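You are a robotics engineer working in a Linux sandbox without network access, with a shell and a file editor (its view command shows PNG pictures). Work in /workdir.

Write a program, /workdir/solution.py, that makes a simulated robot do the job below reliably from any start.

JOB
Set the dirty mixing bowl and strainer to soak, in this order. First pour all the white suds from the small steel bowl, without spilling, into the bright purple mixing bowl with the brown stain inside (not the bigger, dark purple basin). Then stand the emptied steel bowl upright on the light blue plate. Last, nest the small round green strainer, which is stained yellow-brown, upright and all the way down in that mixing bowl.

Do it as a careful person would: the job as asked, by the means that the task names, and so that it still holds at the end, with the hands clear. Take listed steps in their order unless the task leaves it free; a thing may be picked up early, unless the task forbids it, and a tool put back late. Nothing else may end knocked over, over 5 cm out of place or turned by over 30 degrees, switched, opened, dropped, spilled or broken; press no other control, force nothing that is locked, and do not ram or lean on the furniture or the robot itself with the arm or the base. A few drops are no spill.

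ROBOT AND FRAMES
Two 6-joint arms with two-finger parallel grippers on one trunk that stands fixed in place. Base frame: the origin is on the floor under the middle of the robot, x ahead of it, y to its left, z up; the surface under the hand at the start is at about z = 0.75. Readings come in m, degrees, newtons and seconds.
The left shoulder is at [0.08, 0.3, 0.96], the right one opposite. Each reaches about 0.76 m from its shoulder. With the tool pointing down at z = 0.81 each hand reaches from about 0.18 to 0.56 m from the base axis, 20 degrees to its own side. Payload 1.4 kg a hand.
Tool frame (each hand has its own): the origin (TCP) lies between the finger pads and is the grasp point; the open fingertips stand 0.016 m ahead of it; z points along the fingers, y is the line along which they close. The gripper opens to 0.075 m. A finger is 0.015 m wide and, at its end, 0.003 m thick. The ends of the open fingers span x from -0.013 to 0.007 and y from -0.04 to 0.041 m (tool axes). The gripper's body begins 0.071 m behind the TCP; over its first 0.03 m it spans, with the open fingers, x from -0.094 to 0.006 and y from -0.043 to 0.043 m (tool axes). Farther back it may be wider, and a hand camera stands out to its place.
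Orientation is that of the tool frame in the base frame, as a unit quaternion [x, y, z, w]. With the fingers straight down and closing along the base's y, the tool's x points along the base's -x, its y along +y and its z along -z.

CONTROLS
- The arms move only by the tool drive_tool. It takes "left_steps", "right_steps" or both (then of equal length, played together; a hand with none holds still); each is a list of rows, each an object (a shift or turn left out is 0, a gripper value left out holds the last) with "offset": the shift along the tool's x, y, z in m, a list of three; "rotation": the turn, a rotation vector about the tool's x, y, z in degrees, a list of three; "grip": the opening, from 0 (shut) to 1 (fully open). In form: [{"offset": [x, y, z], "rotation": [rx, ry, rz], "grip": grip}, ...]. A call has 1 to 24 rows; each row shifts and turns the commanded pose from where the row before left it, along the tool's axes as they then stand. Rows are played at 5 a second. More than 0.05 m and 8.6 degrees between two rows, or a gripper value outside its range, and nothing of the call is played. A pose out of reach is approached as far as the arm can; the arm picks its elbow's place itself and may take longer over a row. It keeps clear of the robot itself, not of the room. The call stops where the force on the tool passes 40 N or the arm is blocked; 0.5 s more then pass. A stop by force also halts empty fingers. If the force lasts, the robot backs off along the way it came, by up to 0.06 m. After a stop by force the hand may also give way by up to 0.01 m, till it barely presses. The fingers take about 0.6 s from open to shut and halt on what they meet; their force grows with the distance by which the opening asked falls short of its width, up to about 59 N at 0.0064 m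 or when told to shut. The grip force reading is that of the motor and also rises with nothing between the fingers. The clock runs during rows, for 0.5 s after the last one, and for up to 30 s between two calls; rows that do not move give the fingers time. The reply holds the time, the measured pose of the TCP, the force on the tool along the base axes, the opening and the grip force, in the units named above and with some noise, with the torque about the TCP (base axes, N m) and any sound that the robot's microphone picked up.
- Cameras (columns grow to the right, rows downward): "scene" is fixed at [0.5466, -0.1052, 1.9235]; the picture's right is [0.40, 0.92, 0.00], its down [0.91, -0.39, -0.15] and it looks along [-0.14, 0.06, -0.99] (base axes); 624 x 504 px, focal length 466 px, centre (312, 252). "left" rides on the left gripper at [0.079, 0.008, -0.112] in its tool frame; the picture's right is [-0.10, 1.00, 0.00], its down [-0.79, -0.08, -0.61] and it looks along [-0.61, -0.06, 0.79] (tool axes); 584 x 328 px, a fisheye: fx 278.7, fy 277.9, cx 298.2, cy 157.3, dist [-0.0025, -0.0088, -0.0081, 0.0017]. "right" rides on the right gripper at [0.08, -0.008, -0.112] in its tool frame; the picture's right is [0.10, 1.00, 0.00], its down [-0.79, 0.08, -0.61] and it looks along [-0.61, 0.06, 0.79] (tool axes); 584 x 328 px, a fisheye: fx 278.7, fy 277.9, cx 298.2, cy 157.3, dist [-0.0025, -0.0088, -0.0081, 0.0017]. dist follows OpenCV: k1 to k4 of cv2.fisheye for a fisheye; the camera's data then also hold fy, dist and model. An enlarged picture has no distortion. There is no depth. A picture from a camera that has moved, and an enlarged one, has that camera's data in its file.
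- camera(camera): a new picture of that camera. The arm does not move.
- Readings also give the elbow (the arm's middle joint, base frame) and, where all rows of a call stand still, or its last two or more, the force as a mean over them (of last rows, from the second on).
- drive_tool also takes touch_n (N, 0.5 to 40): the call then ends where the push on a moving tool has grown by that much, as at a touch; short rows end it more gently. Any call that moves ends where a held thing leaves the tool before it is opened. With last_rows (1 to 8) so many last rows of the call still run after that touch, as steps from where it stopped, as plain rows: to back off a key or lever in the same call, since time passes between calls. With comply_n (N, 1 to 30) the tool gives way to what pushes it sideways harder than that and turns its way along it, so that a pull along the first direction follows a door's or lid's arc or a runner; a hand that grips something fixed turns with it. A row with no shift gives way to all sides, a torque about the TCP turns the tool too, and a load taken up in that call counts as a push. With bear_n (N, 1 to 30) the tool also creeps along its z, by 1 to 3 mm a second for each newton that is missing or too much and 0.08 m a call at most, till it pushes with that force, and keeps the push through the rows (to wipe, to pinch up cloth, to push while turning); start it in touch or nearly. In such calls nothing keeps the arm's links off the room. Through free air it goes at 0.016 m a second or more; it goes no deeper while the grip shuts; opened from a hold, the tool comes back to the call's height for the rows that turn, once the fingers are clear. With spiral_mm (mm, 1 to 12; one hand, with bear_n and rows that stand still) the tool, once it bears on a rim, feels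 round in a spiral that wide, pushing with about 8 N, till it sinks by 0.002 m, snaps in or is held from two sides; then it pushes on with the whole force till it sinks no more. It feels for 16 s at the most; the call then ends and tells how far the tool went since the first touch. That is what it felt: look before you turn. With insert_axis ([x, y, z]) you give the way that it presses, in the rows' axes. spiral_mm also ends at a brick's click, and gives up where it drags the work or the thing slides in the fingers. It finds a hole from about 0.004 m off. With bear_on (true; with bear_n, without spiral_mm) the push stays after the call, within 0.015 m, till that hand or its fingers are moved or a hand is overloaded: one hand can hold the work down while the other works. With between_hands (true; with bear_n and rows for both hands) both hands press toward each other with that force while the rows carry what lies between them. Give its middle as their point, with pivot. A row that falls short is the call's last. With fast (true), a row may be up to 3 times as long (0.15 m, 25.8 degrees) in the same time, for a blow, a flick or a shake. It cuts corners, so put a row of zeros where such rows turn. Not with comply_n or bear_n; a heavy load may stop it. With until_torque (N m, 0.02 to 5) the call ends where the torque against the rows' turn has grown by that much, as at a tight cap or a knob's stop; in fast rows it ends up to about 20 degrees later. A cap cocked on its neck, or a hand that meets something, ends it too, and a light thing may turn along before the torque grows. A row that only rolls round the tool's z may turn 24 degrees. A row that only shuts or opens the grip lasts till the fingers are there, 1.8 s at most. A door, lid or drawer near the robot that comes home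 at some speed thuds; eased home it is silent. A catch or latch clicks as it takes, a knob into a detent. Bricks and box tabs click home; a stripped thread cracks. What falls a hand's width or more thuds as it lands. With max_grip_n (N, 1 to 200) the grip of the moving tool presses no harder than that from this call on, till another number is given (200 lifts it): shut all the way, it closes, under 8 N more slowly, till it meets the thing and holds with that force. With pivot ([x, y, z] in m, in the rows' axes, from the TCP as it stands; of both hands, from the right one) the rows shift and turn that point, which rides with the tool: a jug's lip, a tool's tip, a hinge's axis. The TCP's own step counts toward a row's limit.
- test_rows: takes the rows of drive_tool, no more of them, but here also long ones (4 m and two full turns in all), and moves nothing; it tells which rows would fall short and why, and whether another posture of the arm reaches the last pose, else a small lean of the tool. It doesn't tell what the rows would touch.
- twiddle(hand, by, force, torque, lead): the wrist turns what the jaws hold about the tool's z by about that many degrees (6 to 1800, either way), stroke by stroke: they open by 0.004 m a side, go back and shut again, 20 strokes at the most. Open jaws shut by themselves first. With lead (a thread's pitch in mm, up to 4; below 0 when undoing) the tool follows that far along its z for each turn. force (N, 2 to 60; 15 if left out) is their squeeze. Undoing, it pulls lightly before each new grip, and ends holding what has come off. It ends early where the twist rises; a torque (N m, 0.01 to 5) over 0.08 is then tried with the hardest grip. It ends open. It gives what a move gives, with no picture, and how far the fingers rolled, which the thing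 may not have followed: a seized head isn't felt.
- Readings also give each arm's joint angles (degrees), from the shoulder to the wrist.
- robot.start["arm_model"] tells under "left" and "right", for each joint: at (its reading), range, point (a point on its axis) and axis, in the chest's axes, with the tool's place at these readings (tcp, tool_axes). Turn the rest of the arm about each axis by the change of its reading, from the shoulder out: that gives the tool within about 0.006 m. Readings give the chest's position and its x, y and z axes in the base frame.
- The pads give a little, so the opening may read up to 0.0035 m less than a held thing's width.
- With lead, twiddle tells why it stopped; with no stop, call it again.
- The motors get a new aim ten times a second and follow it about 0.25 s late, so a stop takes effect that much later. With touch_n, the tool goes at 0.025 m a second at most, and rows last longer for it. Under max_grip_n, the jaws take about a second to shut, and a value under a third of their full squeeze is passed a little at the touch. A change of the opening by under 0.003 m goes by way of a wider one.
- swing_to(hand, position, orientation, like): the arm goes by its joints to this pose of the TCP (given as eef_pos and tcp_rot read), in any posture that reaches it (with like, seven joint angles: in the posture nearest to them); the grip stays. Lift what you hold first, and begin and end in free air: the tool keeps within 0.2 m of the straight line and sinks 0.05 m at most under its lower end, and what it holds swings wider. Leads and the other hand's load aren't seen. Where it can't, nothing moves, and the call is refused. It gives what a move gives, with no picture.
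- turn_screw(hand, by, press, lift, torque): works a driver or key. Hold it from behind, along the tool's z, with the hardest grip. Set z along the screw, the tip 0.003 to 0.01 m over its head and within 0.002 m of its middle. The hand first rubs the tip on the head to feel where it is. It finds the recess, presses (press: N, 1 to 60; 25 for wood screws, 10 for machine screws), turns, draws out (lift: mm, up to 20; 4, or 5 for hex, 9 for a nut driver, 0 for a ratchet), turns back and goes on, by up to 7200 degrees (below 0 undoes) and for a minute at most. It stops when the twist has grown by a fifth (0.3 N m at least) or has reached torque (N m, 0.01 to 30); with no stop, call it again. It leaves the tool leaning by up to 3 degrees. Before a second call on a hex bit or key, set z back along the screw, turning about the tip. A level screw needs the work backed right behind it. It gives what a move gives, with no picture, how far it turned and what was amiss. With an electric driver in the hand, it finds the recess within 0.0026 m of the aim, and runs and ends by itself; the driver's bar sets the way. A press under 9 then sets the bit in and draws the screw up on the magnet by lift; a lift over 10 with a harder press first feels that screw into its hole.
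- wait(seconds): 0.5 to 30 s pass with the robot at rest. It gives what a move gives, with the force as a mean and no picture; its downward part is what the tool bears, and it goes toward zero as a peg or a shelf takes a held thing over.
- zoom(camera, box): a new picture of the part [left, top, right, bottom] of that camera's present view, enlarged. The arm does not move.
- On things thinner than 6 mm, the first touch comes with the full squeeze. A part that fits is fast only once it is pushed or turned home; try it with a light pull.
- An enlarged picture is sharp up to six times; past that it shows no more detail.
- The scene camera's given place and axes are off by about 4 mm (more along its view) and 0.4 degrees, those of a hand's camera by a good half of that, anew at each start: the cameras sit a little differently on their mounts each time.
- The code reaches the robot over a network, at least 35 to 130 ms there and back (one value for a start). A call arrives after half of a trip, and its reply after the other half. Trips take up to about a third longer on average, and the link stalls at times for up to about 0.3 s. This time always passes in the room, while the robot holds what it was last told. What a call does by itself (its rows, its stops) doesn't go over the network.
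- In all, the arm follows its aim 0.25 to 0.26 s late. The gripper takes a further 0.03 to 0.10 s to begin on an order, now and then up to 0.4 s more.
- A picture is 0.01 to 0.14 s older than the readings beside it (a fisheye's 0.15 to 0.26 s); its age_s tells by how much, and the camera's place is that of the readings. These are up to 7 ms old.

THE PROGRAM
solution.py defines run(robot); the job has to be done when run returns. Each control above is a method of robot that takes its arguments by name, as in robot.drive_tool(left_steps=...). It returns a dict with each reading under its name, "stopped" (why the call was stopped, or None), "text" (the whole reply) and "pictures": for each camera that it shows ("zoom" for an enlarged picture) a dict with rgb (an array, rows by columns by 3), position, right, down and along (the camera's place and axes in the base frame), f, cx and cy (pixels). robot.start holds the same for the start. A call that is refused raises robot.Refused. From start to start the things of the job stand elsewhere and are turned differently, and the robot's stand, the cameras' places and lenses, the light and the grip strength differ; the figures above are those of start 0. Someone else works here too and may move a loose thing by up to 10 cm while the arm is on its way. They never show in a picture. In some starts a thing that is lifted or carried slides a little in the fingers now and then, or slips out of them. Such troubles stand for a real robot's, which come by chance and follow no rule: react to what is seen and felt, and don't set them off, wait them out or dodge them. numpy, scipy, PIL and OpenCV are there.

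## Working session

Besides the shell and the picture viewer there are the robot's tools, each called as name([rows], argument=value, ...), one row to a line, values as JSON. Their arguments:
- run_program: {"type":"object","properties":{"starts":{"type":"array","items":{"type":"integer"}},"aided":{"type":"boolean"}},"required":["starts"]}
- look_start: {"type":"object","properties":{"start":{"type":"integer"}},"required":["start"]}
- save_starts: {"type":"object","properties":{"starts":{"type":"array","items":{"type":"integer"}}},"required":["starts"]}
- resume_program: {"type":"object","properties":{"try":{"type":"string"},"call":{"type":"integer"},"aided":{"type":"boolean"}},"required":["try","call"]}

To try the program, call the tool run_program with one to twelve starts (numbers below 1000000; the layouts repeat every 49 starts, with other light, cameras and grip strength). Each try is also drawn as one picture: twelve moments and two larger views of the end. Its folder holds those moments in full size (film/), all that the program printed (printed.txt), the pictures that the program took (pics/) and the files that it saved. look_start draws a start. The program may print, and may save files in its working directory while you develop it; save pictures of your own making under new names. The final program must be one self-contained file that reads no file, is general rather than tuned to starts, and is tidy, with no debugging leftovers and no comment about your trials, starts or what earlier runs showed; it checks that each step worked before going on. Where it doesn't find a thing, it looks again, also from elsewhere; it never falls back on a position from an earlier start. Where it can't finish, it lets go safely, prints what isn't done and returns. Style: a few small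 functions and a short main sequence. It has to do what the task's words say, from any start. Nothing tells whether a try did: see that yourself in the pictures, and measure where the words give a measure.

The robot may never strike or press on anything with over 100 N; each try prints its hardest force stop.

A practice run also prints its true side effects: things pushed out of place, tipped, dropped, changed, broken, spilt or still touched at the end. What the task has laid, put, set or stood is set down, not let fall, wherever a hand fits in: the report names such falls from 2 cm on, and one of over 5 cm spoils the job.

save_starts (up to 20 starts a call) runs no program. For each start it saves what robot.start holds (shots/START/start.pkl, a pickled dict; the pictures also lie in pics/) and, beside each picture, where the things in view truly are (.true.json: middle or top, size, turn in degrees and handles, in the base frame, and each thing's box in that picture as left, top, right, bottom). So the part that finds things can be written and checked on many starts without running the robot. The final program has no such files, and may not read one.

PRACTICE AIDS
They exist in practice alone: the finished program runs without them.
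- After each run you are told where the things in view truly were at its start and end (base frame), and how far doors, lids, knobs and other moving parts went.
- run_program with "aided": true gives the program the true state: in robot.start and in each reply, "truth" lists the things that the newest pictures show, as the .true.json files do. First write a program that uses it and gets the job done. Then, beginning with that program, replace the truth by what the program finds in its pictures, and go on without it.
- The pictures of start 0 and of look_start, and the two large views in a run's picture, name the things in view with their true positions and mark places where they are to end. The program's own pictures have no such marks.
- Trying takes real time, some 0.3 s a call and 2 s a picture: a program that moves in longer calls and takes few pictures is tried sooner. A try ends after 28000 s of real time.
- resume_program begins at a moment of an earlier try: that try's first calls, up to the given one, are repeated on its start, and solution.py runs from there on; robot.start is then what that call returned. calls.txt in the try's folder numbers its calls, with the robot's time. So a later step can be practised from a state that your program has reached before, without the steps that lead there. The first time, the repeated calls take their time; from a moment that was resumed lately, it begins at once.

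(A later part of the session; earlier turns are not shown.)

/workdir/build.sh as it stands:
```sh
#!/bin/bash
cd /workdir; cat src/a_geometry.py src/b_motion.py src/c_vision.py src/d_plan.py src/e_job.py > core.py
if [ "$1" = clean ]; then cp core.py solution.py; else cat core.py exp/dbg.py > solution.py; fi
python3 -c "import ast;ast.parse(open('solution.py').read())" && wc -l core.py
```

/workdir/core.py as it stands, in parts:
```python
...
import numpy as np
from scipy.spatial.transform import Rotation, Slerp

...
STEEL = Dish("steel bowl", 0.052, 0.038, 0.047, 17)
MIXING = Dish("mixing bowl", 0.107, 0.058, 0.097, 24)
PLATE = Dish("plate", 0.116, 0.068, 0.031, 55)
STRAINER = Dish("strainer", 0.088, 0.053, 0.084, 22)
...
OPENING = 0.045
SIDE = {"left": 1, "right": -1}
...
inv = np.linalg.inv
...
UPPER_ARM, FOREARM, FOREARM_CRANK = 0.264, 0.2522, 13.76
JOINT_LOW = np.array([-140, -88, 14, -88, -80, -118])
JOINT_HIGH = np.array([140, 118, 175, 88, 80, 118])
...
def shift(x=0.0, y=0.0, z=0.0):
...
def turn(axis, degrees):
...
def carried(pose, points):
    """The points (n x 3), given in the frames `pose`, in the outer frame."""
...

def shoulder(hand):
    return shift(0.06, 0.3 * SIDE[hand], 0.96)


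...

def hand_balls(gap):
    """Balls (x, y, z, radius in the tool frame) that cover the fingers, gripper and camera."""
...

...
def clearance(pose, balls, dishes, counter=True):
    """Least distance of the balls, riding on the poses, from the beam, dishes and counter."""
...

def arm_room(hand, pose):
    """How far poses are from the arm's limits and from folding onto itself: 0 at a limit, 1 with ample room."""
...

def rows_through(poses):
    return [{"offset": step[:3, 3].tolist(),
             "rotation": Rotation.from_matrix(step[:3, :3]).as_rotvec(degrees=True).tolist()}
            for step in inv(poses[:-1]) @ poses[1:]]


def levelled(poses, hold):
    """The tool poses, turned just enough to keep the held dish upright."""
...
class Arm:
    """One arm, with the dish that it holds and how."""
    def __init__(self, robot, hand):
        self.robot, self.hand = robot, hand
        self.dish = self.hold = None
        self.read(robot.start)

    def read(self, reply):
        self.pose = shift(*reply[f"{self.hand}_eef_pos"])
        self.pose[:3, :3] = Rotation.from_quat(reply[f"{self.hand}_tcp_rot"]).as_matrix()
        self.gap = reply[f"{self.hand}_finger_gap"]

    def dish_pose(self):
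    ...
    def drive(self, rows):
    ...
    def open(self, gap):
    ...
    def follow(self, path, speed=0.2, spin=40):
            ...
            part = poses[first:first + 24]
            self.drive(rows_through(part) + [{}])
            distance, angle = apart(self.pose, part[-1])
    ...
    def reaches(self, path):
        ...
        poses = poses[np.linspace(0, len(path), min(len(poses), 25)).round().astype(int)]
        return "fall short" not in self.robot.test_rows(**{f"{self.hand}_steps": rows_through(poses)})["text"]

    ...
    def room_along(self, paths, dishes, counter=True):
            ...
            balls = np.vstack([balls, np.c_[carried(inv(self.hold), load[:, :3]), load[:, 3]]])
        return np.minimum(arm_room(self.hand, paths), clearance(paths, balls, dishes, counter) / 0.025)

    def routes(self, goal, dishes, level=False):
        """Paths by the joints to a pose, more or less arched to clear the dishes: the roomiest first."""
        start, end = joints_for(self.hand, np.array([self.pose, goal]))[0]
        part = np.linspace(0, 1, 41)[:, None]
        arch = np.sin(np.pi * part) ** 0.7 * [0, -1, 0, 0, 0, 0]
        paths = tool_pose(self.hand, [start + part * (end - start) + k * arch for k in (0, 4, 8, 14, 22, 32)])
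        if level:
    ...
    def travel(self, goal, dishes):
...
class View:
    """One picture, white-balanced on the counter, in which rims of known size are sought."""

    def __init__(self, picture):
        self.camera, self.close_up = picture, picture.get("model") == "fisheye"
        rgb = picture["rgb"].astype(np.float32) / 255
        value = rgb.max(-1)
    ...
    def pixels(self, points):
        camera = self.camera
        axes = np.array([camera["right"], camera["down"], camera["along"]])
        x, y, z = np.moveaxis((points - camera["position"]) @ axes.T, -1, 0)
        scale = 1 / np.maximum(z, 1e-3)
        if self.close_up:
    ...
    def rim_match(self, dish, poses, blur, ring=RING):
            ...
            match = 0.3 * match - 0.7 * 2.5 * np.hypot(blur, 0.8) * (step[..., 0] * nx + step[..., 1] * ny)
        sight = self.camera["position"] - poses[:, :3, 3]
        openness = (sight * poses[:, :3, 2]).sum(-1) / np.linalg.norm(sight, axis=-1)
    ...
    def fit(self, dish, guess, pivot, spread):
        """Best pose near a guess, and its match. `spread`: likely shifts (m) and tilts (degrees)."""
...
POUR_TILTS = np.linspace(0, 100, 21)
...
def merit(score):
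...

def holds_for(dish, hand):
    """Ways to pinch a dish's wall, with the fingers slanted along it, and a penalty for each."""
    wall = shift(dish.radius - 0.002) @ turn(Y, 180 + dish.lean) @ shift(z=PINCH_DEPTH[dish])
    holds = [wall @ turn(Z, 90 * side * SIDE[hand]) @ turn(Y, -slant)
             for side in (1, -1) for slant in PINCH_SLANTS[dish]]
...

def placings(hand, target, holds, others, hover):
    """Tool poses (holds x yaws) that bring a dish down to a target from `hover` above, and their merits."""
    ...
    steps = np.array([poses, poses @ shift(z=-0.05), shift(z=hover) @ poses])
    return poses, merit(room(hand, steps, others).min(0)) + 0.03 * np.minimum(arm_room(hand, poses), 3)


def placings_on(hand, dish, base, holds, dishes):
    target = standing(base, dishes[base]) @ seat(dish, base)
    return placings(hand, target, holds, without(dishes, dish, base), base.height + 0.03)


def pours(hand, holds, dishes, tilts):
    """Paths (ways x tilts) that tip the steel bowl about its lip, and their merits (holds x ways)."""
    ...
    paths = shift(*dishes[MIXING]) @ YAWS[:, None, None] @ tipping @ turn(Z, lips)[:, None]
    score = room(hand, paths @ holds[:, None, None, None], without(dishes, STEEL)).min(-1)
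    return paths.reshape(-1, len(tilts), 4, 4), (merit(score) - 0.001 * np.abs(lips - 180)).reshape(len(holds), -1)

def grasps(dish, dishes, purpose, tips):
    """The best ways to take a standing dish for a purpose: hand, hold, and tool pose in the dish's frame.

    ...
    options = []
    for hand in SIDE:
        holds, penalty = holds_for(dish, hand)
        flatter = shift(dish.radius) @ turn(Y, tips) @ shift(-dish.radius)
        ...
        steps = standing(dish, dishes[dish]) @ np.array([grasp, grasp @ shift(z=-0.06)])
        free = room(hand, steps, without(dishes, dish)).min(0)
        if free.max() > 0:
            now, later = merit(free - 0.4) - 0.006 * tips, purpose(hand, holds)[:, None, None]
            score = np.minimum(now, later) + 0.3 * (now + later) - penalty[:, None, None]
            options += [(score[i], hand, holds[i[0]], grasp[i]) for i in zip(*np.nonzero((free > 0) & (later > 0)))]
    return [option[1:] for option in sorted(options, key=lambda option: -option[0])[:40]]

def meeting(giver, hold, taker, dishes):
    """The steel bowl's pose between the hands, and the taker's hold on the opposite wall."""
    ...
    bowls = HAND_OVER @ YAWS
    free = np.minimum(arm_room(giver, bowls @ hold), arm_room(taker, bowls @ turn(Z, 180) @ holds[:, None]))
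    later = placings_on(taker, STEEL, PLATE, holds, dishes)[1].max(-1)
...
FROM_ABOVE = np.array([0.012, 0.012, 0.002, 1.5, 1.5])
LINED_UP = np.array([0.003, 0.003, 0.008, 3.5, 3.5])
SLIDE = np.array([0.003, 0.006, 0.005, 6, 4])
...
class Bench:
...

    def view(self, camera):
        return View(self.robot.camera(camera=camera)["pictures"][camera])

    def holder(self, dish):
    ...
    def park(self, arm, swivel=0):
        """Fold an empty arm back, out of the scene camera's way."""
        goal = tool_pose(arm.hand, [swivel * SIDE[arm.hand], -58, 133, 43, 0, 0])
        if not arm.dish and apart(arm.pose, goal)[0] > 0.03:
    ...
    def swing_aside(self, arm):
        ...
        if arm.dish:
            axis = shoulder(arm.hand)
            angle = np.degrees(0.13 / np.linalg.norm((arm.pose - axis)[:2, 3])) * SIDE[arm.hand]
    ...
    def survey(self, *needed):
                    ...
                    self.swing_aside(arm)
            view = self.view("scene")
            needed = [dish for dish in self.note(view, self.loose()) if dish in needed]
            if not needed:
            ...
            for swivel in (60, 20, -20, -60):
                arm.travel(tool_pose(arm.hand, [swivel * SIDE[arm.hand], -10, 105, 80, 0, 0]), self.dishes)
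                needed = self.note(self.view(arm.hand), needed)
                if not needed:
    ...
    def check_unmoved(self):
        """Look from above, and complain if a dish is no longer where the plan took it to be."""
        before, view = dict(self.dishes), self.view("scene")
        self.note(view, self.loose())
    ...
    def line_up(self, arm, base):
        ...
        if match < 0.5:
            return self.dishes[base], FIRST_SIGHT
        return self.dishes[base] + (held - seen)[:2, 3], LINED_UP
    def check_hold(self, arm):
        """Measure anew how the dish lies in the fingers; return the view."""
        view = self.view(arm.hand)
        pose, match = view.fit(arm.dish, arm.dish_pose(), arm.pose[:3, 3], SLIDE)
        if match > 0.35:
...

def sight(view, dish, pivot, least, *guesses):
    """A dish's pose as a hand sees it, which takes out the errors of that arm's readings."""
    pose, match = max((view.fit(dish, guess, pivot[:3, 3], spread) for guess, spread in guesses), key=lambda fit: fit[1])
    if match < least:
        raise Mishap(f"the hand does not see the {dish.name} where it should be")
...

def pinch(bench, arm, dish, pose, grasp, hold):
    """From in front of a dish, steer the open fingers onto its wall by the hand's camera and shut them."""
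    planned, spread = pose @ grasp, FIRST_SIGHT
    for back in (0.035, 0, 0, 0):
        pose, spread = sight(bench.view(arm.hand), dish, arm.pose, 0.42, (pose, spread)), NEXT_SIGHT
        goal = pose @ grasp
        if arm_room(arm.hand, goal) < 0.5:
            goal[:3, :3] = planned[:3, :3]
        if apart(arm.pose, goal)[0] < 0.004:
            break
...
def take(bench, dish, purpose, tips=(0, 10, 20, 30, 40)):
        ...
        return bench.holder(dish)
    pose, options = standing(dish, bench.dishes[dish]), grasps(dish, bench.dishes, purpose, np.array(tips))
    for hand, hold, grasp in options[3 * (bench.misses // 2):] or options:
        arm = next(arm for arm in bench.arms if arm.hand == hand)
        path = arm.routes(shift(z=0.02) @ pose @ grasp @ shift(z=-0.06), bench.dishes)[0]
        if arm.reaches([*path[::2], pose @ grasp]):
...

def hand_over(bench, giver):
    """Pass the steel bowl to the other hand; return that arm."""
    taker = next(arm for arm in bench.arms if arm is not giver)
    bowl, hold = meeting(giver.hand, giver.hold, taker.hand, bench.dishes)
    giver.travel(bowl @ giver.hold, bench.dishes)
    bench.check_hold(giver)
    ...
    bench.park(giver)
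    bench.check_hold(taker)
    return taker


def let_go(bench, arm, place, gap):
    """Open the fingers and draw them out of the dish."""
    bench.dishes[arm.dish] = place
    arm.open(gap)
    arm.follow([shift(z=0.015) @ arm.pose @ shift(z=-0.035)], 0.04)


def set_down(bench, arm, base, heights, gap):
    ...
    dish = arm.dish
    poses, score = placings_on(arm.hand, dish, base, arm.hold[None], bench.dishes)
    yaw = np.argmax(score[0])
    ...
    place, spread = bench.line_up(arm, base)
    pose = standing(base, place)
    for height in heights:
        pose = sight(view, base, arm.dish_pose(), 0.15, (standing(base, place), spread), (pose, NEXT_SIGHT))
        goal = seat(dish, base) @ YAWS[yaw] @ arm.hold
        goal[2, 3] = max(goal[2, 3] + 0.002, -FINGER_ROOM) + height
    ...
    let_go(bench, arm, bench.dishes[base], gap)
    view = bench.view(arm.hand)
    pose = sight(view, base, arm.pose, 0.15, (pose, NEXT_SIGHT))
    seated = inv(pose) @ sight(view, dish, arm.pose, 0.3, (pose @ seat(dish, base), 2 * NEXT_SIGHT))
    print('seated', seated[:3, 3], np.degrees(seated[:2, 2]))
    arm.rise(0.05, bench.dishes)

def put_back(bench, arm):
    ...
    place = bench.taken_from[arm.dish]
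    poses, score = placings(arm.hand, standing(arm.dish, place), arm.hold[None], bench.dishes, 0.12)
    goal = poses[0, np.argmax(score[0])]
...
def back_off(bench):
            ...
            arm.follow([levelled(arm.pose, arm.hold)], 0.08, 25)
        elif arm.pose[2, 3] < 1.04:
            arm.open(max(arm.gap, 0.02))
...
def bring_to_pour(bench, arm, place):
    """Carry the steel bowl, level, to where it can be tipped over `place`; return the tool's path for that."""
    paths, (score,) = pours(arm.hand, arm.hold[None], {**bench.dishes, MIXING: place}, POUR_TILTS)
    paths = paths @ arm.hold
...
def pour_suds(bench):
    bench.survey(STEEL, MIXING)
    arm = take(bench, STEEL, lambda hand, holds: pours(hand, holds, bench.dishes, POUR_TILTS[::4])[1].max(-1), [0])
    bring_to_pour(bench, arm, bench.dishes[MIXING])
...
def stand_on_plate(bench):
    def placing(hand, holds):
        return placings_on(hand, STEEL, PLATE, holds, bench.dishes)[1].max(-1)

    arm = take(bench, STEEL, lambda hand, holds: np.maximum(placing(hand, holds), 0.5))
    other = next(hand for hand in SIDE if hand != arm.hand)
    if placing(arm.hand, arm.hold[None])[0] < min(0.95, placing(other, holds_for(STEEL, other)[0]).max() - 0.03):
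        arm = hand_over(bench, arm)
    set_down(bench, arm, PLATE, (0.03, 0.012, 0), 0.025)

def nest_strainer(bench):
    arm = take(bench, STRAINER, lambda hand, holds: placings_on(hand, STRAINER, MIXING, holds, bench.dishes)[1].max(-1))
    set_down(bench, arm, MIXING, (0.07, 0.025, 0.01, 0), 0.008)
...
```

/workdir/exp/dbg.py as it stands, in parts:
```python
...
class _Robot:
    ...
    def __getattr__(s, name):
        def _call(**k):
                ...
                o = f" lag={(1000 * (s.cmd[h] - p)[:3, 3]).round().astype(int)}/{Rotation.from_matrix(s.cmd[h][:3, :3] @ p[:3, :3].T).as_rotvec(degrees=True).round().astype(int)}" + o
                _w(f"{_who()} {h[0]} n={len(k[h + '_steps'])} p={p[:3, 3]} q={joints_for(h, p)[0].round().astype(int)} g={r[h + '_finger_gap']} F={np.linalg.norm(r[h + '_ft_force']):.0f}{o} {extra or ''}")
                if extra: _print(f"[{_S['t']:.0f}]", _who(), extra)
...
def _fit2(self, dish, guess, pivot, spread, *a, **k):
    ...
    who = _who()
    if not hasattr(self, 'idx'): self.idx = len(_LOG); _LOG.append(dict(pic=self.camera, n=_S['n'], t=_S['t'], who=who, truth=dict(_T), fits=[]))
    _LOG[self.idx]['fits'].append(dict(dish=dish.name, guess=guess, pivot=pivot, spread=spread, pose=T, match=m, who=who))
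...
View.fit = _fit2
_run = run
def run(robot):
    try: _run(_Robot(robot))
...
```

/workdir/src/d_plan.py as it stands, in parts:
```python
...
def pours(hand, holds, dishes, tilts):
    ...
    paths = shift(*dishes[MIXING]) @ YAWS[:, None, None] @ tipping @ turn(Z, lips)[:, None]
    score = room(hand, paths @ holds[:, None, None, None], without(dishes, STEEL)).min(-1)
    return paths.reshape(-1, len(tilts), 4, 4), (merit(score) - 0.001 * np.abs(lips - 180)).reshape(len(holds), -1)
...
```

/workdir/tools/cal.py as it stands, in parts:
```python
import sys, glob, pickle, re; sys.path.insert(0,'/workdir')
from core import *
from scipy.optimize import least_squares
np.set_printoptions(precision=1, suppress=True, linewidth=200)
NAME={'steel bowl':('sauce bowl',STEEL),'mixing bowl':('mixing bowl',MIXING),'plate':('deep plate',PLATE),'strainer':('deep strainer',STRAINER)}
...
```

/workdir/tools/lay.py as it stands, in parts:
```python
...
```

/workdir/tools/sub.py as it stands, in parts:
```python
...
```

```bash
cd /workdir && cp -r src src_v2 && cp core.py core_v2.py && sed -i 's/^from core import \*/from core_v2 import */' tools/cal.py && python3 - <<'E'
import sys; sys.path.insert(0,'tools')
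from sub import sub
s=open('src/a_geometry.py').read()
a=s.index('def shoulder(hand):'); b=s.index('def hand_balls(gap):'); c=s.index('def arm_room(hand, pose):')
s=s[:a]+s[b:c]+'''class Linkage:
    """An arm's joints, of which the wrist's three may truly be some degrees off their readings."""

    def __init__(self, hand, wrist_errors=(0, 0, 0)):
        self.hand, self.errors = hand, np.r_[0, 0, 0, wrist_errors]
        self.shoulder = shift(0.06, 0.3 * SIDE[hand], 0.96)
        self.wrist_to_tool = shift(0.1663, 0, -0.044) @ turn(Y, 90)
        self.shoulder[:3, 3] += (self.tool_pose(HOME - self.errors) - self.tool_pose(HOME))[:3, 3]

    def tool_pose(self, joints):
        swivel, lift, elbow, pitch, yaw, roll = np.moveaxis(joints + self.errors, -1, 0)
        return (self.shoulder @ turn(Z, swivel) @ shift(0.02) @ turn(Y, lift) @ shift(z=UPPER_ARM)
                @ turn(Y, elbow - 90) @ shift(0.245, 0, 0.06) @ turn(Y, pitch) @ shift(0.074)
                @ turn(Z, yaw) @ turn(X, roll) @ self.wrist_to_tool)

    def joints_for(self, pose):
        """Joint readings for tool poses, and how many metres of reach are to spare."""
        wrist = inv(self.shoulder) @ pose @ inv(self.wrist_to_tool)
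        swivel = np.degrees(np.arctan2(wrist[..., 1, 3], wrist[..., 0, 3]))
        wrist = turn(Z, -swivel) @ wrist
        slope = np.arctan2(-wrist[..., 2, 0], wrist[..., 0, 0])
        yaw = np.arcsin(np.clip(wrist[..., 1, 0], -1, 1))
        roll = np.arctan2(-wrist[..., 1, 2], wrist[..., 1, 1])
        out = wrist[..., 0, 3] - 0.02 - 0.074 * np.cos(slope)
        up = wrist[..., 2, 3] + 0.074 * np.sin(slope)
        span = np.hypot(out, up)
        bend = np.arccos(np.clip((span**2 - UPPER_ARM**2 - FOREARM**2) / (2 * UPPER_ARM * FOREARM), -1, 1))
        lift = np.arctan2(out, up) - np.arctan2(FOREARM * np.sin(bend), UPPER_ARM + FOREARM * np.cos(bend))
        lift, elbow = np.degrees(lift), np.degrees(bend) + FOREARM_CRANK
        pitch = np.degrees(slope) - lift - elbow + 90
        joints = np.stack([swivel, lift, elbow, pitch, np.degrees(yaw), np.degrees(roll)], -1)
        return joints - self.errors, UPPER_ARM + FOREARM - span

    def same_joints(self, other, pose):
        """This linkage's tool poses at the joint readings that give the other one these poses."""
        joints = other.joints_for(pose)[0]
        return self.tool_pose(joints) @ inv(other.tool_pose(joints)) @ pose

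    def arm_room(self, pose):
        """How far poses are from the arm's limits and from itself: 0 at a limit, 1 with ample room."""
        joints, spare = self.joints_for(pose)
        to_limit = np.minimum(joints - JOINT_LOW, JOINT_HIGH - joints).min(-1)
        upper_arm = self.shoulder @ turn(Z, joints[..., 0]) @ shift(0.02) @ turn(Y, joints[..., 1])
        balls = hand_balls(OPENING)[[0, 7, 8, 15, -1]]
        points = carried(inv(upper_arm) @ pose, balls[:, :3])
        points[..., 2] -= np.clip(points[..., 2], 0, UPPER_ARM)
        to_upper_arm = (np.linalg.norm(points, axis=-1) - balls[:, 3]).min(-1) - 0.045
        return np.minimum.reduce([np.where(spare > 0, to_limit / 12, 0), spare / 0.02, to_upper_arm / 0.02])

    def room(self, pose, dishes):
        """Like arm_room, but the hand behind its fingertips must also keep clear of things."""
        balls = hand_balls(OPENING)
        return np.minimum(self.arm_room(pose), clearance(pose, balls[balls[:, 2] < -0.03], dishes) / 0.022)
'''
open('src/a_geometry.py','w').write(s)
sub('src/a_geometry.py',
("from scipy.spatial.transform","from scipy.optimize import least_squares\nfrom scipy.spatial.transform"),
("JOINT_LOW =","HOME = np.array([0, 27, 93, 60, 0, 0])  # the posture in which the fingertips' place reads true\nJOINT_LOW ="))

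sub('src/b_motion.py',
('''def rows_through(poses):
    return [{"offset": step[:3, 3].tolist(),
             "rotation": Rotation.from_matrix(step[:3, :3]).as_rotvec(degrees=True).tolist()}
            for step in inv(poses[:-1]) @ poses[1:]]


''',''),
('''        self.dish = self.hold = None
        self.read(robot.start)

    def read(self, reply):
        self.pose = shift(*reply[f"{self.hand}_eef_pos"])
        self.pose[:3, :3] = Rotation.from_quat(reply[f"{self.hand}_tcp_rot"]).as_matrix()
        self.gap = reply[f"{self.hand}_finger_gap"]
''','''        self.nominal = self.linkage = Linkage(hand)
        self.dish, self.hold, self.sightings = None, None, []
        self.read(robot.start)

    def read(self, reply):
        self.reading = shift(*reply[f"{self.hand}_eef_pos"])
        self.reading[:3, :3] = Rotation.from_quat(reply[f"{self.hand}_tcp_rot"]).as_matrix()
        self.pose = self.linkage.same_joints(self.nominal, self.reading)
        self.gap = reply[f"{self.hand}_finger_gap"]

    def calibrate(self, seen, known):
        """Learn the wrist's errors from a dish of known tilt and height; return its pose as now seen."""
        from_hand = inv(self.pose) @ seen
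        self.sightings.append((self.reading, from_hand, known))
        readings, all_from_hand, all_known = map(np.array, zip(*self.sightings))

        def misfit(errors):
            off = Linkage(self.hand, errors).same_joints(self.nominal, readings) @ all_from_hand - all_known
            return np.r_[errors / 5, np.degrees(off[:, :2, 2]).ravel(), off[:, 2, 3] / 0.004]

        self.linkage = Linkage(self.hand, least_squares(misfit, np.zeros(3), loss="soft_l1").x)
        self.pose = self.linkage.same_joints(self.nominal, self.reading)
        return self.pose @ from_hand

    def rows_through(self, poses):
        readings = self.nominal.same_joints(self.linkage, poses)
        return [{"offset": step[:3, 3].tolist(),
                 "rotation": Rotation.from_matrix(step[:3, :3]).as_rotvec(degrees=True).tolist()}
                for step in inv(readings[:-1]) @ readings[1:]]
'''),
("self.drive(rows_through(part)","self.drive(self.rows_through(part)"),
('''        return "fall short" not in self.robot.test_rows(**{f"{self.hand}_steps": rows_through(poses)})["text"]''',
'''        reply = self.robot.test_rows(**{f"{self.hand}_steps": self.rows_through(poses)})
        return "fall short" not in reply["text"]'''),
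("arm_room(self.hand, paths)","self.linkage.arm_room(paths)"),
("joints_for(self.hand, np.array([self.pose, goal]))","self.linkage.joints_for(np.array([self.pose, goal]))"),
("tool_pose(self.hand, [start","self.linkage.tool_pose([start"))

sub('src/c_vision.py',
('''    def __init__(self, picture):
        self.camera, self.close_up = picture, picture.get("model") == "fisheye"
''','''    def __init__(self, picture, correction=np.eye(4)):
        self.camera, self.close_up = picture, picture.get("model") == "fisheye"
        self.place = shift(*picture["position"])
        self.place[:3, :3] = np.transpose([picture["right"], picture["down"], picture["along"]])
        self.place = correction @ self.place
'''),
('''        axes = np.array([camera["right"], camera["down"], camera["along"]])
        x, y, z = np.moveaxis((points - camera["position"]) @ axes.T, -1, 0)
''','''        x, y, z = np.moveaxis((points - self.place[:3, 3]) @ self.place[:3, :3], -1, 0)
'''),
('sight = self.camera["position"] - poses[:, :3, 3]','sight = self.place[:3, 3] - poses[:, :3, 3]'))

sub('src/d_plan.py',
("def holds_for(dish, hand):","def holds_for(dish, arm):"),
("90 * side * SIDE[hand]","90 * side * SIDE[arm.hand]"),
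("def placings(hand, target","def placings(arm, target"),
("return poses, merit(room(hand, steps, others).min(0)) + 0.03 * np.minimum(arm_room(hand, poses), 3)",
 "return poses, merit(arm.linkage.room(steps, others).min(0)) + 0.03 * np.minimum(arm.linkage.arm_room(poses), 3)"),
("def placings_on(hand,","def placings_on(arm,"),
("return placings(hand, target","return placings(arm, target"),
("def pours(hand,","def pours(arm,"),
("score = room(hand, paths @","score = arm.linkage.room(paths @"),
("def grasps(dish, dishes,","def grasps(arms, dish, dishes,"),
("purpose: hand, hold,","purpose: arm, hold,"),
("    for hand in SIDE:\n        holds, penalty = holds_for(dish, hand)","    for arm in arms:\n        holds, penalty = holds_for(dish, arm)"),
("free = room(hand, steps,","free = arm.linkage.room(steps,"),
("purpose(hand, holds)","purpose(arm, holds)"),
("(score[i], hand, holds","(score[i], arm, holds"),
("def meeting(giver, hold, taker, dishes):","def meeting(giver, taker, dishes):"),
("    free = np.minimum(arm_room(giver, bowls @ hold), arm_room(taker, bowls @ turn(Z, 180) @ holds[:, None]))",
 "    free = np.minimum(giver.linkage.arm_room(bowls @ giver.hold),\n                      taker.linkage.arm_room(bowls @ turn(Z, 180) @ holds[:, None]))"))

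sub('src/e_job.py',
("LINED_UP = np.array([0.003, 0.003, 0.008, 3.5, 3.5])","LINED_UP = np.array([0.003, 0.003, 0.004, 1.2, 1.2])\nNOT_LINED_UP = np.array([0.008, 0.008, 0.004, 1.2, 1.2])"),
('''    def view(self, camera):
        return View(self.robot.camera(camera=camera)["pictures"][camera])
''','''    def view(self, arm=None):
        """A new view from an arm's hand, or else from above."""
        camera, correction = (arm.hand, arm.pose @ inv(arm.reading)) if arm else ("scene", np.eye(4))
        return View(self.robot.camera(camera=camera)["pictures"][camera], correction)
'''),
("goal = tool_pose(arm.hand, [swivel","goal = arm.linkage.tool_pose([swivel"),
("axis = shoulder(arm.hand)","axis = arm.linkage.shoulder"),
('view = self.view("scene")\n            needed','view = self.view()\n            needed'),
("arm.travel(tool_pose(arm.hand, [swivel","arm.travel(arm.linkage.tool_pose([swivel"),
("self.note(self.view(arm.hand), needed)","self.note(self.view(arm), needed)"),
('dict(self.dishes), self.view("scene")','dict(self.dishes), self.view()'),
("return self.dishes[base], FIRST_SIGHT","return self.dishes[base], NOT_LINED_UP"),
("view = self.view(arm.hand)\n        pose, match","view = self.view(arm)\n        pose, match"),
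('''def sight(view, dish, pivot, least, *guesses):
    """A dish's pose as a hand sees it, which takes out the errors of that arm's readings."""
    pose, match = max((view.fit(dish, guess, pivot[:3, 3], spread) for guess, spread in guesses), key=lambda fit: fit[1])
''','''def sight(view, dish, guess, pivot, spread, least=0.42):
    """A dish's pose as a hand sees it, which takes out the errors of that arm's readings."""
    pose, match = view.fit(dish, guess, pivot[:3, 3], spread)
'''),
('''def pinch(bench, arm, dish, pose, grasp, hold):''','''def pinch(bench, arm, dish, known, grasp, hold):'''),
('''    planned, spread = pose @ grasp, FIRST_SIGHT
    for back in (0.035, 0, 0, 0):
        pose, spread = sight(bench.view(arm.hand), dish, arm.pose, 0.42, (pose, spread)), NEXT_SIGHT
        goal = pose @ grasp
        if arm_room(arm.hand, goal) < 0.5:
            goal[:3, :3] = planned[:3, :3]
''','''    pose = known
    for look, back in enumerate((0.035, 0, 0, 0)):
        pose = sight(bench.view(arm), dish, pose, arm.pose, NEXT_SIGHT if look else FIRST_SIGHT)
        if look < 2:
            pose = arm.calibrate(pose, known)
        goal = pose @ grasp
        if arm.linkage.arm_room(goal) < 0.5:
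            goal[:3, :3] = arm.pose[:3, :3]
'''),
('''    pose, options = standing(dish, bench.dishes[dish]), grasps(dish, bench.dishes, purpose, np.array(tips))
    for hand, hold, grasp in options[3 * (bench.misses // 2):] or options:
        arm = next(arm for arm in bench.arms if arm.hand == hand)
''','''    pose = standing(dish, bench.dishes[dish])
    options = grasps(bench.arms, dish, bench.dishes, purpose, np.array(tips))
    for arm, hold, grasp in options[3 * (bench.misses // 2):] or options:
'''),
('''def hand_over(bench, giver):
    """Pass the steel bowl to the other hand; return that arm."""
    taker = next(arm for arm in bench.arms if arm is not giver)
    bowl, hold = meeting(giver.hand, giver.hold, taker.hand, bench.dishes)
''','''def hand_over(bench, giver, taker):
    """Pass the steel bowl from one hand to the other."""
    bowl, hold = meeting(giver, taker, bench.dishes)
'''),
("    bench.check_hold(taker)\n    return taker\n","    bench.check_hold(taker)\n"),
('''    """Open the fingers and draw them out of the dish."""
    bench.dishes[arm.dish] = place
    arm.open(gap)
    arm.follow([shift(z=0.015) @ arm.pose @ shift(z=-0.035)], 0.04)
''','''    """Open the fingers to the gap that there is room for, and wider while drawing them out."""
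    bench.dishes[arm.dish] = place
    arm.open(gap)
    out = np.linspace(0, 1, 9)
    rows = arm.rows_through(shift(z=0.015 * out) @ arm.pose @ shift(z=-0.035 * out))
    gaps = np.interp(out[1:], [0.25, 0.75], [gap, 0.025])
    arm.drive([{**row, "grip": wider / 0.075} for row, wider in zip(rows, gaps)] + [{}])
'''),
("placings_on(arm.hand, dish, base, arm.hold[None]","placings_on(arm, dish, base, arm.hold[None]"),
('''    pose = standing(base, place)
    for height in heights:
        pose = sight(view, base, arm.dish_pose(), 0.15, (standing(base, place), spread), (pose, NEXT_SIGHT))
''','''    for height in heights:
        pose = sight(view, base, standing(base, place), arm.dish_pose(), spread, 0.1)
'''),
('''    view = bench.view(arm.hand)
    pose = sight(view, base, arm.pose, 0.15, (pose, NEXT_SIGHT))
    seated = inv(pose) @ sight(view, dish, arm.pose, 0.3, (pose @ seat(dish, base), 2 * NEXT_SIGHT))
    print('seated', seated[:3, 3], np.degrees(seated[:2, 2]))
''',''),
("placings(arm.hand, standing","placings(arm, standing"),
("arm.pose[2, 3] < 1.04","arm.pose[2, 3] < 1.03"),
("pours(arm.hand, arm.hold[None]","pours(arm, arm.hold[None]"),
("lambda hand, holds: pours(hand, holds,","lambda arm, holds: pours(arm, holds,"),
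('''    def placing(hand, holds):
        return placings_on(hand, STEEL''','''    def placing(arm, holds):
        return placings_on(arm, STEEL'''),
('''lambda hand, holds: np.maximum(placing(hand, holds), 0.5))
    other = next(hand for hand in SIDE if hand != arm.hand)
    if placing(arm.hand, arm.hold[None])[0] < min(0.95, placing(other, holds_for(STEEL, other)[0]).max() - 0.03):
        arm = hand_over(bench, arm)
''','''lambda arm, holds: np.maximum(placing(arm, holds), 0.5))
    other = next(other for other in bench.arms if other is not arm)
    if placing(arm, arm.hold[None])[0] < min(0.95, placing(other, holds_for(STEEL, other)[0]).max() - 0.03):
        hand_over(bench, arm, other)
        arm = other
'''),
("lambda hand, holds: placings_on(hand, STRAINER","lambda arm, holds: placings_on(arm, STRAINER"))
sub('exp/dbg.py',
("q={joints_for(h, p)[0]","q={Linkage(h).joints_for(p)[0]"),
("self.idx = len(_LOG); _LOG.append(dict(pic=self.camera,","self.idx = len(_LOG); _LOG.append(dict(pic=dict(self.camera, position=self.place[:3, 3], right=self.place[:3, 0], down=self.place[:3, 1], along=self.place[:3, 2]),"),
("_run = run\n","""_cal = Arm.calibrate
def _cal2(self, *a):
    r = _cal(self, *a); _w(f"    calibrated {self.hand} {self.linkage.errors[3:].round(1)} n={np.degrees(r[:2, 2]).round(1)} dz={1000 * (r - a[1])[2, 3]:.0f}"); return r
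Arm.calibrate = _cal2
_run = run
"""))
E
./build.sh; python3 -m pyflakes core.py; cat tools/feas4.py; cat tools/rep.py
```

```text
828 core.py
import sys; sys.path.insert(0, '/workdir'); sys.path.insert(0, '/workdir/tools')
from core import *
from lay import layout
from multiprocessing import Pool
def one(s):
    L = layout(s); D = dict(zip((STEEL, MIXING, PLATE, STRAINER), [np.array(p[:2]) for p in (L.values() if isinstance(L, dict) else L)]))
    hand, hold, grasp = grasps(STEEL, D, lambda h, H: pours(h, H, D, POUR_TILTS[::4])[1].max(-1), np.array([0]))[0]
    P = standing(STEEL, D[STEEL]) @ grasp
    paths, (sc,) = pours(hand, hold[None], D, POUR_TILTS); q = joints_for(hand, paths[np.argmax(sc)] @ hold)[0]
    pl = {h: placings_on(h, STEEL, PLATE, hold[None] if h == hand else holds_for(STEEL, h)[0], D)[1].max() for h in SIDE}
    D2 = without(D, STEEL); h2, hold2, g2 = grasps(STRAINER, D2, lambda h, H: placings_on(h, STRAINER, MIXING, H, D2)[1].max(-1), np.array([0, 10, 20, 30, 40]))[0]
    P2 = standing(STRAINER, D[STRAINER]) @ g2
    return f"{s:2d} {hand[0]} grasp {arm_room(hand, P):.1f} pour {sc.max():.2f} yaw {np.abs(q[:, 4]).max():.0f} place L {pl['left']:.2f} R {pl['right']:.2f} | {h2[0]} {arm_room(h2, P2):.1f} tip {np.degrees(np.arccos((hold2 @ inv(g2))[2, 2].clip(-1, 1))):.0f} nest {placings_on(h2, STRAINER, MIXING, hold2[None], D2)[1].max():.2f}"
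print('\n'.join(Pool(2).map(one, range(49))))
"""rep.py batch : one line per run from the trace"""
import sys, glob, re, numpy as np
for run in sorted(glob.glob(f'/workdir/runs/{sys.argv[1]}*'), key=lambda r: (r.split('/')[-1][:3], int(r.split('start')[-1]))):
    try: T = open(run + '/trace.txt').read().split('\n')
    except FileNotFoundError: print(run, 'no trace'); continue
    z = {'steel': [], 'strai': []}; F = 0
    for l in T:
        m = re.search(r'check_hold (steel|strai).* tcp r=\S+ z=(\S+)', l)
        if m: z[m.group(1)].append(int(m.group(2)))
        m = re.search(r' F=(\d+)', l)
        if m: F = max(F, int(m.group(1)))
    print(run.split('/')[-1], 'F', F, 'z', ' '.join(map(str, z['steel'])), '|', ' '.join(map(str, z['strai'])), 'TEST' * any('TEST' in l for l in T), 'REACH' * any('out of reach' in l for l in T))
python3.13: No module named pyflakes
```

```bash
cd /workdir && cat > tools/feas5.py <<'E'
import sys; sys.path.insert(0, '/workdir'); sys.path.insert(0, '/workdir/tools')
from core import *
from lay import layout
from multiprocessing import Pool
class A:
    def __init__(s,h): s.hand=h; s.linkage=Linkage(h)
def one(s):
    arms=[A(h) for h in SIDE]
    L = layout(s); D = dict(zip((STEEL, MIXING, PLATE, STRAINER), [np.array(p[:2]) for p in (L.values() if isinstance(L, dict) else L)]))
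    arm, hold, grasp = grasps(arms, STEEL, D, lambda h, H: pours(h, H, D, POUR_TILTS[::4])[1].max(-1), np.array([0]))[0]
    P = standing(STEEL, D[STEEL]) @ grasp
    paths, (sc,) = pours(arm, hold[None], D, POUR_TILTS); T=paths[np.argmax(sc)] @ hold; q,sp = arm.linkage.joints_for(T)
    lim=np.minimum(q-JOINT_LOW,JOINT_HIGH-q).min()
    return s,arm.hand[0],arm.linkage.arm_room(P),sc.max(),1000*sp.min(),lim,arm.linkage.room(T,without(D,STEEL)).min()
R=Pool(2).map(one, range(49))
for r in R: print("%2d %s grasp %.1f pour %.2f spare %.0f lim %.0f room %.2f"%r)
print(np.percentile([r[2:] for r in R],[0,10,50],axis=0).round(2))
E
nproc; time python3 tools/feas5.py
```

```text
2
 0 r grasp 4.1 pour 0.87 spare 23 lim 18 room 1.13
 1 r grasp 3.3 pour 0.89 spare 35 lim 18 room 1.49
 2 r grasp 3.3 pour 0.86 spare 36 lim 12 room 0.97
 3 r grasp 2.5 pour 0.91 spare 44 lim 21 room 1.76
 4 r grasp 2.3 pour 0.89 spare 34 lim 19 room 1.57
 5 r grasp 3.0 pour 0.86 spare 20 lim 16 room 1.02
 6 r grasp 4.1 pour 0.88 spare 25 lim 19 room 1.25
 7 r grasp 4.7 pour 0.88 spare 30 lim 16 room 1.35
 8 r grasp 4.5 pour 0.92 spare 42 lim 25 room 2.06
 9 r grasp 2.3 pour 0.89 spare 39 lim 18 room 1.51
10 r grasp 2.8 pour 0.91 spare 48 lim 22 room 1.81
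11 r grasp 3.0 pour 0.89 spare 32 lim 18 room 1.50
12 r grasp 3.0 pour 0.86 spare 21 lim 21 room 1.03
13 r grasp 4.0 pour 0.89 spare 43 lim 19 room 1.54
14 r grasp 3.7 pour 0.84 spare 35 lim 10 room 0.80
15 r grasp 2.7 pour 0.87 spare 22 lim 15 room 1.09
16 l grasp 3.0 pour 0.83 spare 187 lim 12 room 0.99
17 r grasp 4.5 pour 0.87 spare 40 lim 14 room 1.18
18 r grasp 4.2 pour 0.91 spare 39 lim 23 room 1.91
19 r grasp 4.3 pour 0.86 spare 31 lim 11 room 0.93
20 r grasp 4.3 pour 0.86 spare 46 lim 12 room 1.04
21 r grasp 3.8 pour 0.89 spare 33 lim 19 room 1.58
22 r grasp 4.1 pour 0.92 spare 41 lim 23 room 1.93
23 r grasp 2.4 pour 0.89 spare 49 lim 17 room 1.43
24 l grasp 1.9 pour 0.89 spare 30 lim 21 room 1.52
25 r grasp 3.9 pour 0.89 spare 31 lim 19 room 1.54
26 r grasp 6.3 pour 0.89 spare 50 lim 17 room 1.43
27 r grasp 3.9 pour 0.93 spare 45 lim 25 room 2.10
28 r grasp 3.7 pour 0.88 spare 37 lim 16 room 1.34
29 r grasp 3.1 pour 0.92 spare 39 lim 24 room 1.96
30 r grasp 2.9 pour 0.93 spare 47 lim 25 room 2.12
31 r grasp 2.6 pour 0.87 spare 25 lim 16 room 1.24
32 r grasp 4.6 pour 0.91 spare 68 lim 23 room 1.88
33 r grasp 4.0 pour 0.84 spare 35 lim 10 room 0.80
34 r grasp 4.4 pour 0.87 spare 45 lim 14 room 1.16
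35 r grasp 3.8 pour 0.91 spare 37 lim 25 room 1.83
36 r grasp 5.7 pour 0.89 spare 53 lim 18 room 1.51
37 l grasp 2.5 pour 0.83 spare 174 lim 12 room 1.02
38 r grasp 3.8 pour 0.92 spare 57 lim 24 room 2.04
39 r grasp 3.1 pour 0.88 spare 28 lim 19 room 1.39
40 r grasp 3.8 pour 0.87 spare 43 lim 13 room 1.11
41 r grasp 3.4 pour 0.82 spare 173 lim 11 room 0.91
42 r grasp 3.4 pour 0.90 spare 59 lim 20 room 1.63
43 r grasp 3.7 pour 0.88 spare 44 lim 16 room 1.34
44 r grasp 3.6 pour 0.86 spare 42 lim 12 room 0.97
45 l grasp 2.7 pour 0.83 spare 186 lim 13 room 1.06
46 r grasp 3.1 pour 0.89 spare 37 lim 19 room 1.57
47 r grasp 3.2 pour 0.88 spare 50 lim 16 room 1.35
48 r grasp 4.1 pour 0.86 spare 35 lim 12 room 0.99
[[ 1.94  0.82 20.44  9.54  0.8 ]
 [ 2.52  0.84 25.02 11.65  0.97]
 [ 3.65  0.88 39.17 17.9   1.39]]
real	0m4.089s
user	0m4.928s
sys	0m0.845s
```

```bash
cd /workdir && python3 - <<'E'
import sys; sys.path.insert(0,'tools')
from sub import sub
sub('src/a_geometry.py',
("def arm_room(self, pose):","def arm_room(self, pose, reach=0.02):"),
("spare / 0.02, to_upper","spare / reach, to_upper"),
("def room(self, pose, dishes):","def room(self, pose, dishes, reach=0.02):"),
("self.arm_room(pose), clearance","self.arm_room(pose, reach), clearance"))
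sub('src/d_plan.py',("without(dishes, STEEL)).min(-1)","without(dishes, STEEL), reach=0.035).min(-1)"))
E
./build.sh; python3 tools/feas5.py | tail -3
```

```text
828 core.py
[[ 1.94  0.81 27.9   9.21  0.77]
 [ 2.37  0.84 31.86 11.13  0.93]
 [ 3.65  0.87 44.01 17.9   1.43]]
```

run_program(starts=[37,18,2,30,42,43,44,46,47,48], aided=true)

```text
start 37: the program ran to its end; ended at 211 s after 155 calls; force stops 0; side effects: none; picture: runs/015_start37/film.png
truly, at the start (base frame, m): sauce bowl middle [0.451, 0.03, 0.773], turned -62.0 degrees; mixing bowl middle [0.308, 0.247, 0.799], turned 142.0 degrees; deep plate middle [0.103, 0.504, 0.765], turned 154.0 degrees; deep strainer middle [0.496, 0.51, 0.792], turned 50.0 degrees; purple bowl top [0.308, 0.247, 0.754], turned 142.0 degrees; scouring pad middle [0.671, 0.608, 0.761]
truly, at the end (base frame, m): sauce bowl middle [0.464, 0.052, 0.773], turned -64.0 degrees; mixing bowl middle [0.308, 0.247, 0.799], turned 142.0 degrees; deep plate middle [0.103, 0.504, 0.765], turned 154.0 degrees; deep strainer middle [0.496, 0.51, 0.792], turned 50.0 degrees; purple bowl top [0.308, 0.247, 0.754], turned 142.0 degrees
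[66] white 0.7833333333333333 stain 0.0
[81] Mishap: the hand does not see the plate where it should be
[97] Mishap: the hand does not see the plate where it should be
[115] Mishap: the hand does not see the plate where it should be
[130] Mishap: the hand does not see the plate where it should be
[147] Mishap: the hand does not see the plate where it should be
[163] Mishap: the hand does not see the plate where it should be
[180] Mishap: the hand does not see the plate where it should be
[211] Not done: stand the steel bowl on the plate; nest the strainer in the mixing bowl

start 18: the program ran to its end; ended at 163 s after 123 calls; force stops 0; side effects: none; picture: runs/015_start18/film.png
truly, at the start (base frame, m): sauce bowl middle [0.512, -0.347, 0.773], turned -37.0 degrees; mixing bowl middle [0.452, -0.081, 0.799], turned -86.0 degrees; deep plate middle [0.426, 0.228, 0.765], turned -164.0 degrees; deep strainer middle [0.731, -0.065, 0.792], turned 105.0 degrees; purple bowl top [0.452, -0.081, 0.754], turned -86.0 degrees; rinsing basin middle [0.425, 0.605, 0.803], turned -90.0 degrees
truly, at the end (base frame, m): sauce bowl middle [0.428, 0.235, 0.777], turned -25.0 degrees; mixing bowl middle [0.439, -0.089, 0.799], turned -86.0 degrees; deep plate middle [0.426, 0.228, 0.765], turned -164.0 degrees; deep strainer middle [0.439, -0.089, 0.797], turned 105.0 degrees; purple bowl top [0.439, -0.089, 0.754], turned -86.0 degrees; rinsing basin middle [0.425, 0.605, 0.803], turned -90.0 degrees
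[66] white 0.9333333333333333 stain 0.0
[162] Done.

start 2: the program ran to its end; ended at 158 s after 124 calls; force stops 0; side effects: none; picture: runs/015_start2/film.png
truly, at the start (base frame, m): sauce bowl middle [0.461, -0.277, 0.773], turned 66.0 degrees; mixing bowl middle [0.484, -0.034, 0.799], turned 91.0 degrees; deep plate middle [0.496, 0.279, 0.765], turned -109.0 degrees; deep strainer middle [0.722, -0.001, 0.792], turned 71.0 degrees; purple bowl top [0.484, -0.034, 0.754], turned 91.0 degrees; rinsing basin middle [0.425, 0.655, 0.803], turned -90.0 degrees
truly, at the end (base frame, m): sauce bowl middle [0.497, 0.286, 0.777], turned 119.0 degrees; mixing bowl middle [0.476, -0.022, 0.799], turned 91.0 degrees; deep plate middle [0.496, 0.279, 0.765], turned -109.0 degrees; deep strainer middle [0.476, -0.021, 0.796], turned 48.0 degrees; purple bowl top [0.476, -0.022, 0.754], turned 91.0 degrees
[62] white 1.0 stain 0.0
[158] Done.

start 30: the program ran to its end; ended at 207 s after 169 calls; force stops 0; side effects: none; picture: runs/015_start30/film.png
truly, at the start (base frame, m): sauce bowl middle [0.467, -0.192, 0.773], turned 127.0 degrees; mixing bowl middle [0.464, 0.039, 0.799], turned 98.0 degrees; deep plate middle [0.533, 0.315, 0.765], turned -178.0 degrees; deep strainer middle [0.772, 0.026, 0.792], turned -98.0 degrees; purple bowl top [0.464, 0.039, 0.754], turned 98.0 degrees; rinsing basin middle [0.475, 0.705, 0.803], turned -90.0 degrees
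truly, at the end (base frame, m): sauce bowl middle [0.415, -0.171, 0.773], turned -119.0 degrees; mixing bowl middle [0.464, 0.039, 0.799], turned 98.0 degrees; deep plate middle [0.533, 0.315, 0.765], turned -178.0 degrees; deep strainer middle [0.772, 0.026, 0.792], turned -98.0 degrees; purple bowl top [0.464, 0.039, 0.754], turned 98.0 degrees
[30] Mishap: the hand does not see the steel bowl where it should be
[96] white 0.5833333333333334 stain 0.0
[130] Mishap: the hand does not see the plate where it should be
[137] Mishap: the hand does not see the plate where it should be
[146] Mishap: the hand does not see the plate where it should be
[153] Mishap: the hand does not see the plate where it should be
[163] Mishap: the hand does not see the plate where it should be
[170] Mishap: the hand does not see the plate where it should be
[181] Mishap: the hand does not see the plate where it should be
[207] Not done: stand the steel bowl on the plate; nest the strainer in the mixing bowl

start 42: the program ran to its end; ended at 179 s after 132 calls; force stops 0; side effects: none; picture: runs/015_start42/film.png
truly, at the start (base frame, m): sauce bowl middle [0.476, -0.33, 0.773], turned -152.0 degrees; mixing bowl middle [0.43, -0.074, 0.799], turned -86.0 degrees; deep plate middle [0.428, 0.274, 0.765], turned -75.0 degrees; deep strainer middle [0.71, -0.014, 0.792], turned 80.0 degrees; purple bowl top [0.43, -0.074, 0.754], turned -86.0 degrees; rinsing basin middle [0.425, 0.655, 0.803], turned -90.0 degrees
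truly, at the end (base frame, m): sauce bowl middle [0.427, 0.271, 0.777], turned -145.0 degrees; mixing bowl middle [0.425, -0.062, 0.799], turned -86.0 degrees; deep plate middle [0.428, 0.274, 0.765], turned -75.0 degrees; deep strainer middle [0.425, -0.062, 0.796], turned 49.0 degrees; purple bowl top [0.425, -0.062, 0.754], turned -86.0 degrees
[64] white 0.925 stain 0.0
[119] Mishap: the strainer has been moved
[179] Done.

start 43: the program ran to its end; ended at 163 s after 125 calls; force stops 0; side effects: none; picture: runs/015_start43/film.png
truly, at the start (base frame, m): sauce bowl middle [0.347, -0.297, 0.773], turned -49.0 degrees; mixing bowl middle [0.438, -0.021, 0.799], turned 178.0 degrees; deep plate middle [0.419, 0.289, 0.765], turned -154.0 degrees; deep strainer middle [0.727, -0.026, 0.792], turned -132.0 degrees; purple bowl top [0.438, -0.021, 0.754], turned 178.0 degrees; rinsing basin middle [0.425, 0.655, 0.803], turned -90.0 degrees
truly, at the end (base frame, m): sauce bowl middle [0.425, 0.296, 0.777], turned -132.0 degrees; mixing bowl middle [0.429, -0.028, 0.799], turned 179.0 degrees; deep plate middle [0.419, 0.289, 0.765], turned -154.0 degrees; deep strainer middle [0.429, -0.028, 0.796], turned -114.0 degrees; purple bowl top [0.429, -0.028, 0.754], turned 179.0 degrees
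[63] white 0.8166666666666667 stain 0.0
[163] Done.

start 44: the program ran to its end; ended at 186 s after 138 calls; force stops 0; side effects: none; picture: runs/015_start44/film.png
truly, at the start (base frame, m): sauce bowl middle [0.393, -0.194, 0.773], turned -18.0 degrees; mixing bowl middle [0.427, 0.028, 0.799], turned -160.0 degrees; deep plate middle [0.433, 0.322, 0.765], turned -106.0 degrees; deep strainer middle [0.745, 0.035, 0.792], turned 86.0 degrees; purple bowl top [0.427, 0.028, 0.754], turned -160.0 degrees; rinsing basin middle [0.475, 0.705, 0.803], turned -90.0 degrees
truly, at the end (base frame, m): sauce bowl middle [0.435, 0.327, 0.777], turned 16.0 degrees; mixing bowl middle [0.419, 0.043, 0.799], turned -157.0 degrees; deep plate middle [0.433, 0.322, 0.765], turned -106.0 degrees; deep strainer middle [0.419, 0.043, 0.796], turned 66.0 degrees; purple bowl top [0.419, 0.043, 0.754], turned -157.0 degrees
[63] white 0.9333333333333333 stain 0.0
[121] Mishap: the strainer has been moved
[186] Done.

start 46: the program ran to its end; ended at 161 s after 121 calls; force stops 0; side effects: none; picture: runs/015_start46/film.png
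truly, at the start (base frame, m): sauce bowl middle [0.459, -0.233, 0.773], turned 13.0 degrees; mixing bowl middle [0.449, -0.04, 0.799], turned 6.0 degrees; deep plate middle [0.46, 0.267, 0.765], turned 96.0 degrees; deep strainer middle [0.725, 0.024, 0.792], turned 92.0 degrees; purple bowl top [0.449, -0.04, 0.754], turned 6.0 degrees; rinsing basin middle [0.425, 0.655, 0.803], turned -90.0 degrees
truly, at the end (base frame, m): sauce bowl middle [0.463, 0.275, 0.777], turned 15.0 degrees; mixing bowl middle [0.443, -0.028, 0.799], turned 6.0 degrees; deep plate middle [0.46, 0.267, 0.765], turned 96.0 degrees; deep strainer middle [0.443, -0.028, 0.796], turned 50.0 degrees; purple bowl top [0.443, -0.028, 0.754], turned 6.0 degrees
[63] white 0.675 stain 0.0
[161] Done.

start 47: the program ran to its end; ended at 170 s after 127 calls; force stops 0; side effects: none; picture: runs/015_start47/film.png
truly, at the start (base frame, m): sauce bowl middle [0.466, -0.276, 0.773], turned 163.0 degrees; mixing bowl middle [0.433, -0.029, 0.799], turned 3.0 degrees; deep plate middle [0.437, 0.247, 0.765], turned 18.0 degrees; deep strainer middle [0.744, -0.005, 0.792], turned 73.0 degrees; purple bowl top [0.433, -0.029, 0.754], turned 3.0 degrees; rinsing basin middle [0.425, 0.605, 0.803], turned -90.0 degrees
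truly, at the end (base frame, m): sauce bowl middle [0.44, 0.248, 0.777], turned 167.0 degrees; mixing bowl middle [0.429, -0.037, 0.799], turned 3.0 degrees; deep plate middle [0.437, 0.247, 0.765], turned 18.0 degrees; deep strainer middle [0.429, -0.037, 0.796], turned 112.0 degrees; purple bowl top [0.429, -0.037, 0.754], turned 3.0 degrees; rinsing basin middle [0.425, 0.605, 0.803], turned -90.0 degrees
[65] white 0.9 stain 0.0
[170] Done.

start 48: the program ran to its end; ended at 185 s after 143 calls; force stops 0; side effects: none; picture: runs/015_start48/film.png
truly, at the start (base frame, m): sauce bowl middle [0.513, -0.236, 0.773], turned 61.0 degrees; mixing bowl middle [0.433, 0.034, 0.799], turned 163.0 degrees; deep plate middle [0.492, 0.363, 0.765], turned 81.0 degrees; deep strainer middle [0.699, 0.12, 0.792], turned 0.0 degrees; purple bowl top [0.433, 0.034, 0.754], turned 163.0 degrees; rinsing basin middle [0.425, 0.705, 0.803], turned -90.0 degrees
truly, at the end (base frame, m): sauce bowl middle [0.49, 0.368, 0.777], turned 88.0 degrees; mixing bowl middle [0.428, 0.045, 0.799], turned 163.0 degrees; deep plate middle [0.492, 0.363, 0.765], turned 81.0 degrees; deep strainer middle [0.428, 0.045, 0.796], turned -45.0 degrees; purple bowl top [0.428, 0.045, 0.754], turned 163.0 degrees; rinsing basin middle [0.425, 0.705, 0.803], turned -90.0 degrees
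[61] white 0.575 stain 0.0
[122] Mishap: the hand does not see the strainer where it should be
[185] Done.
```

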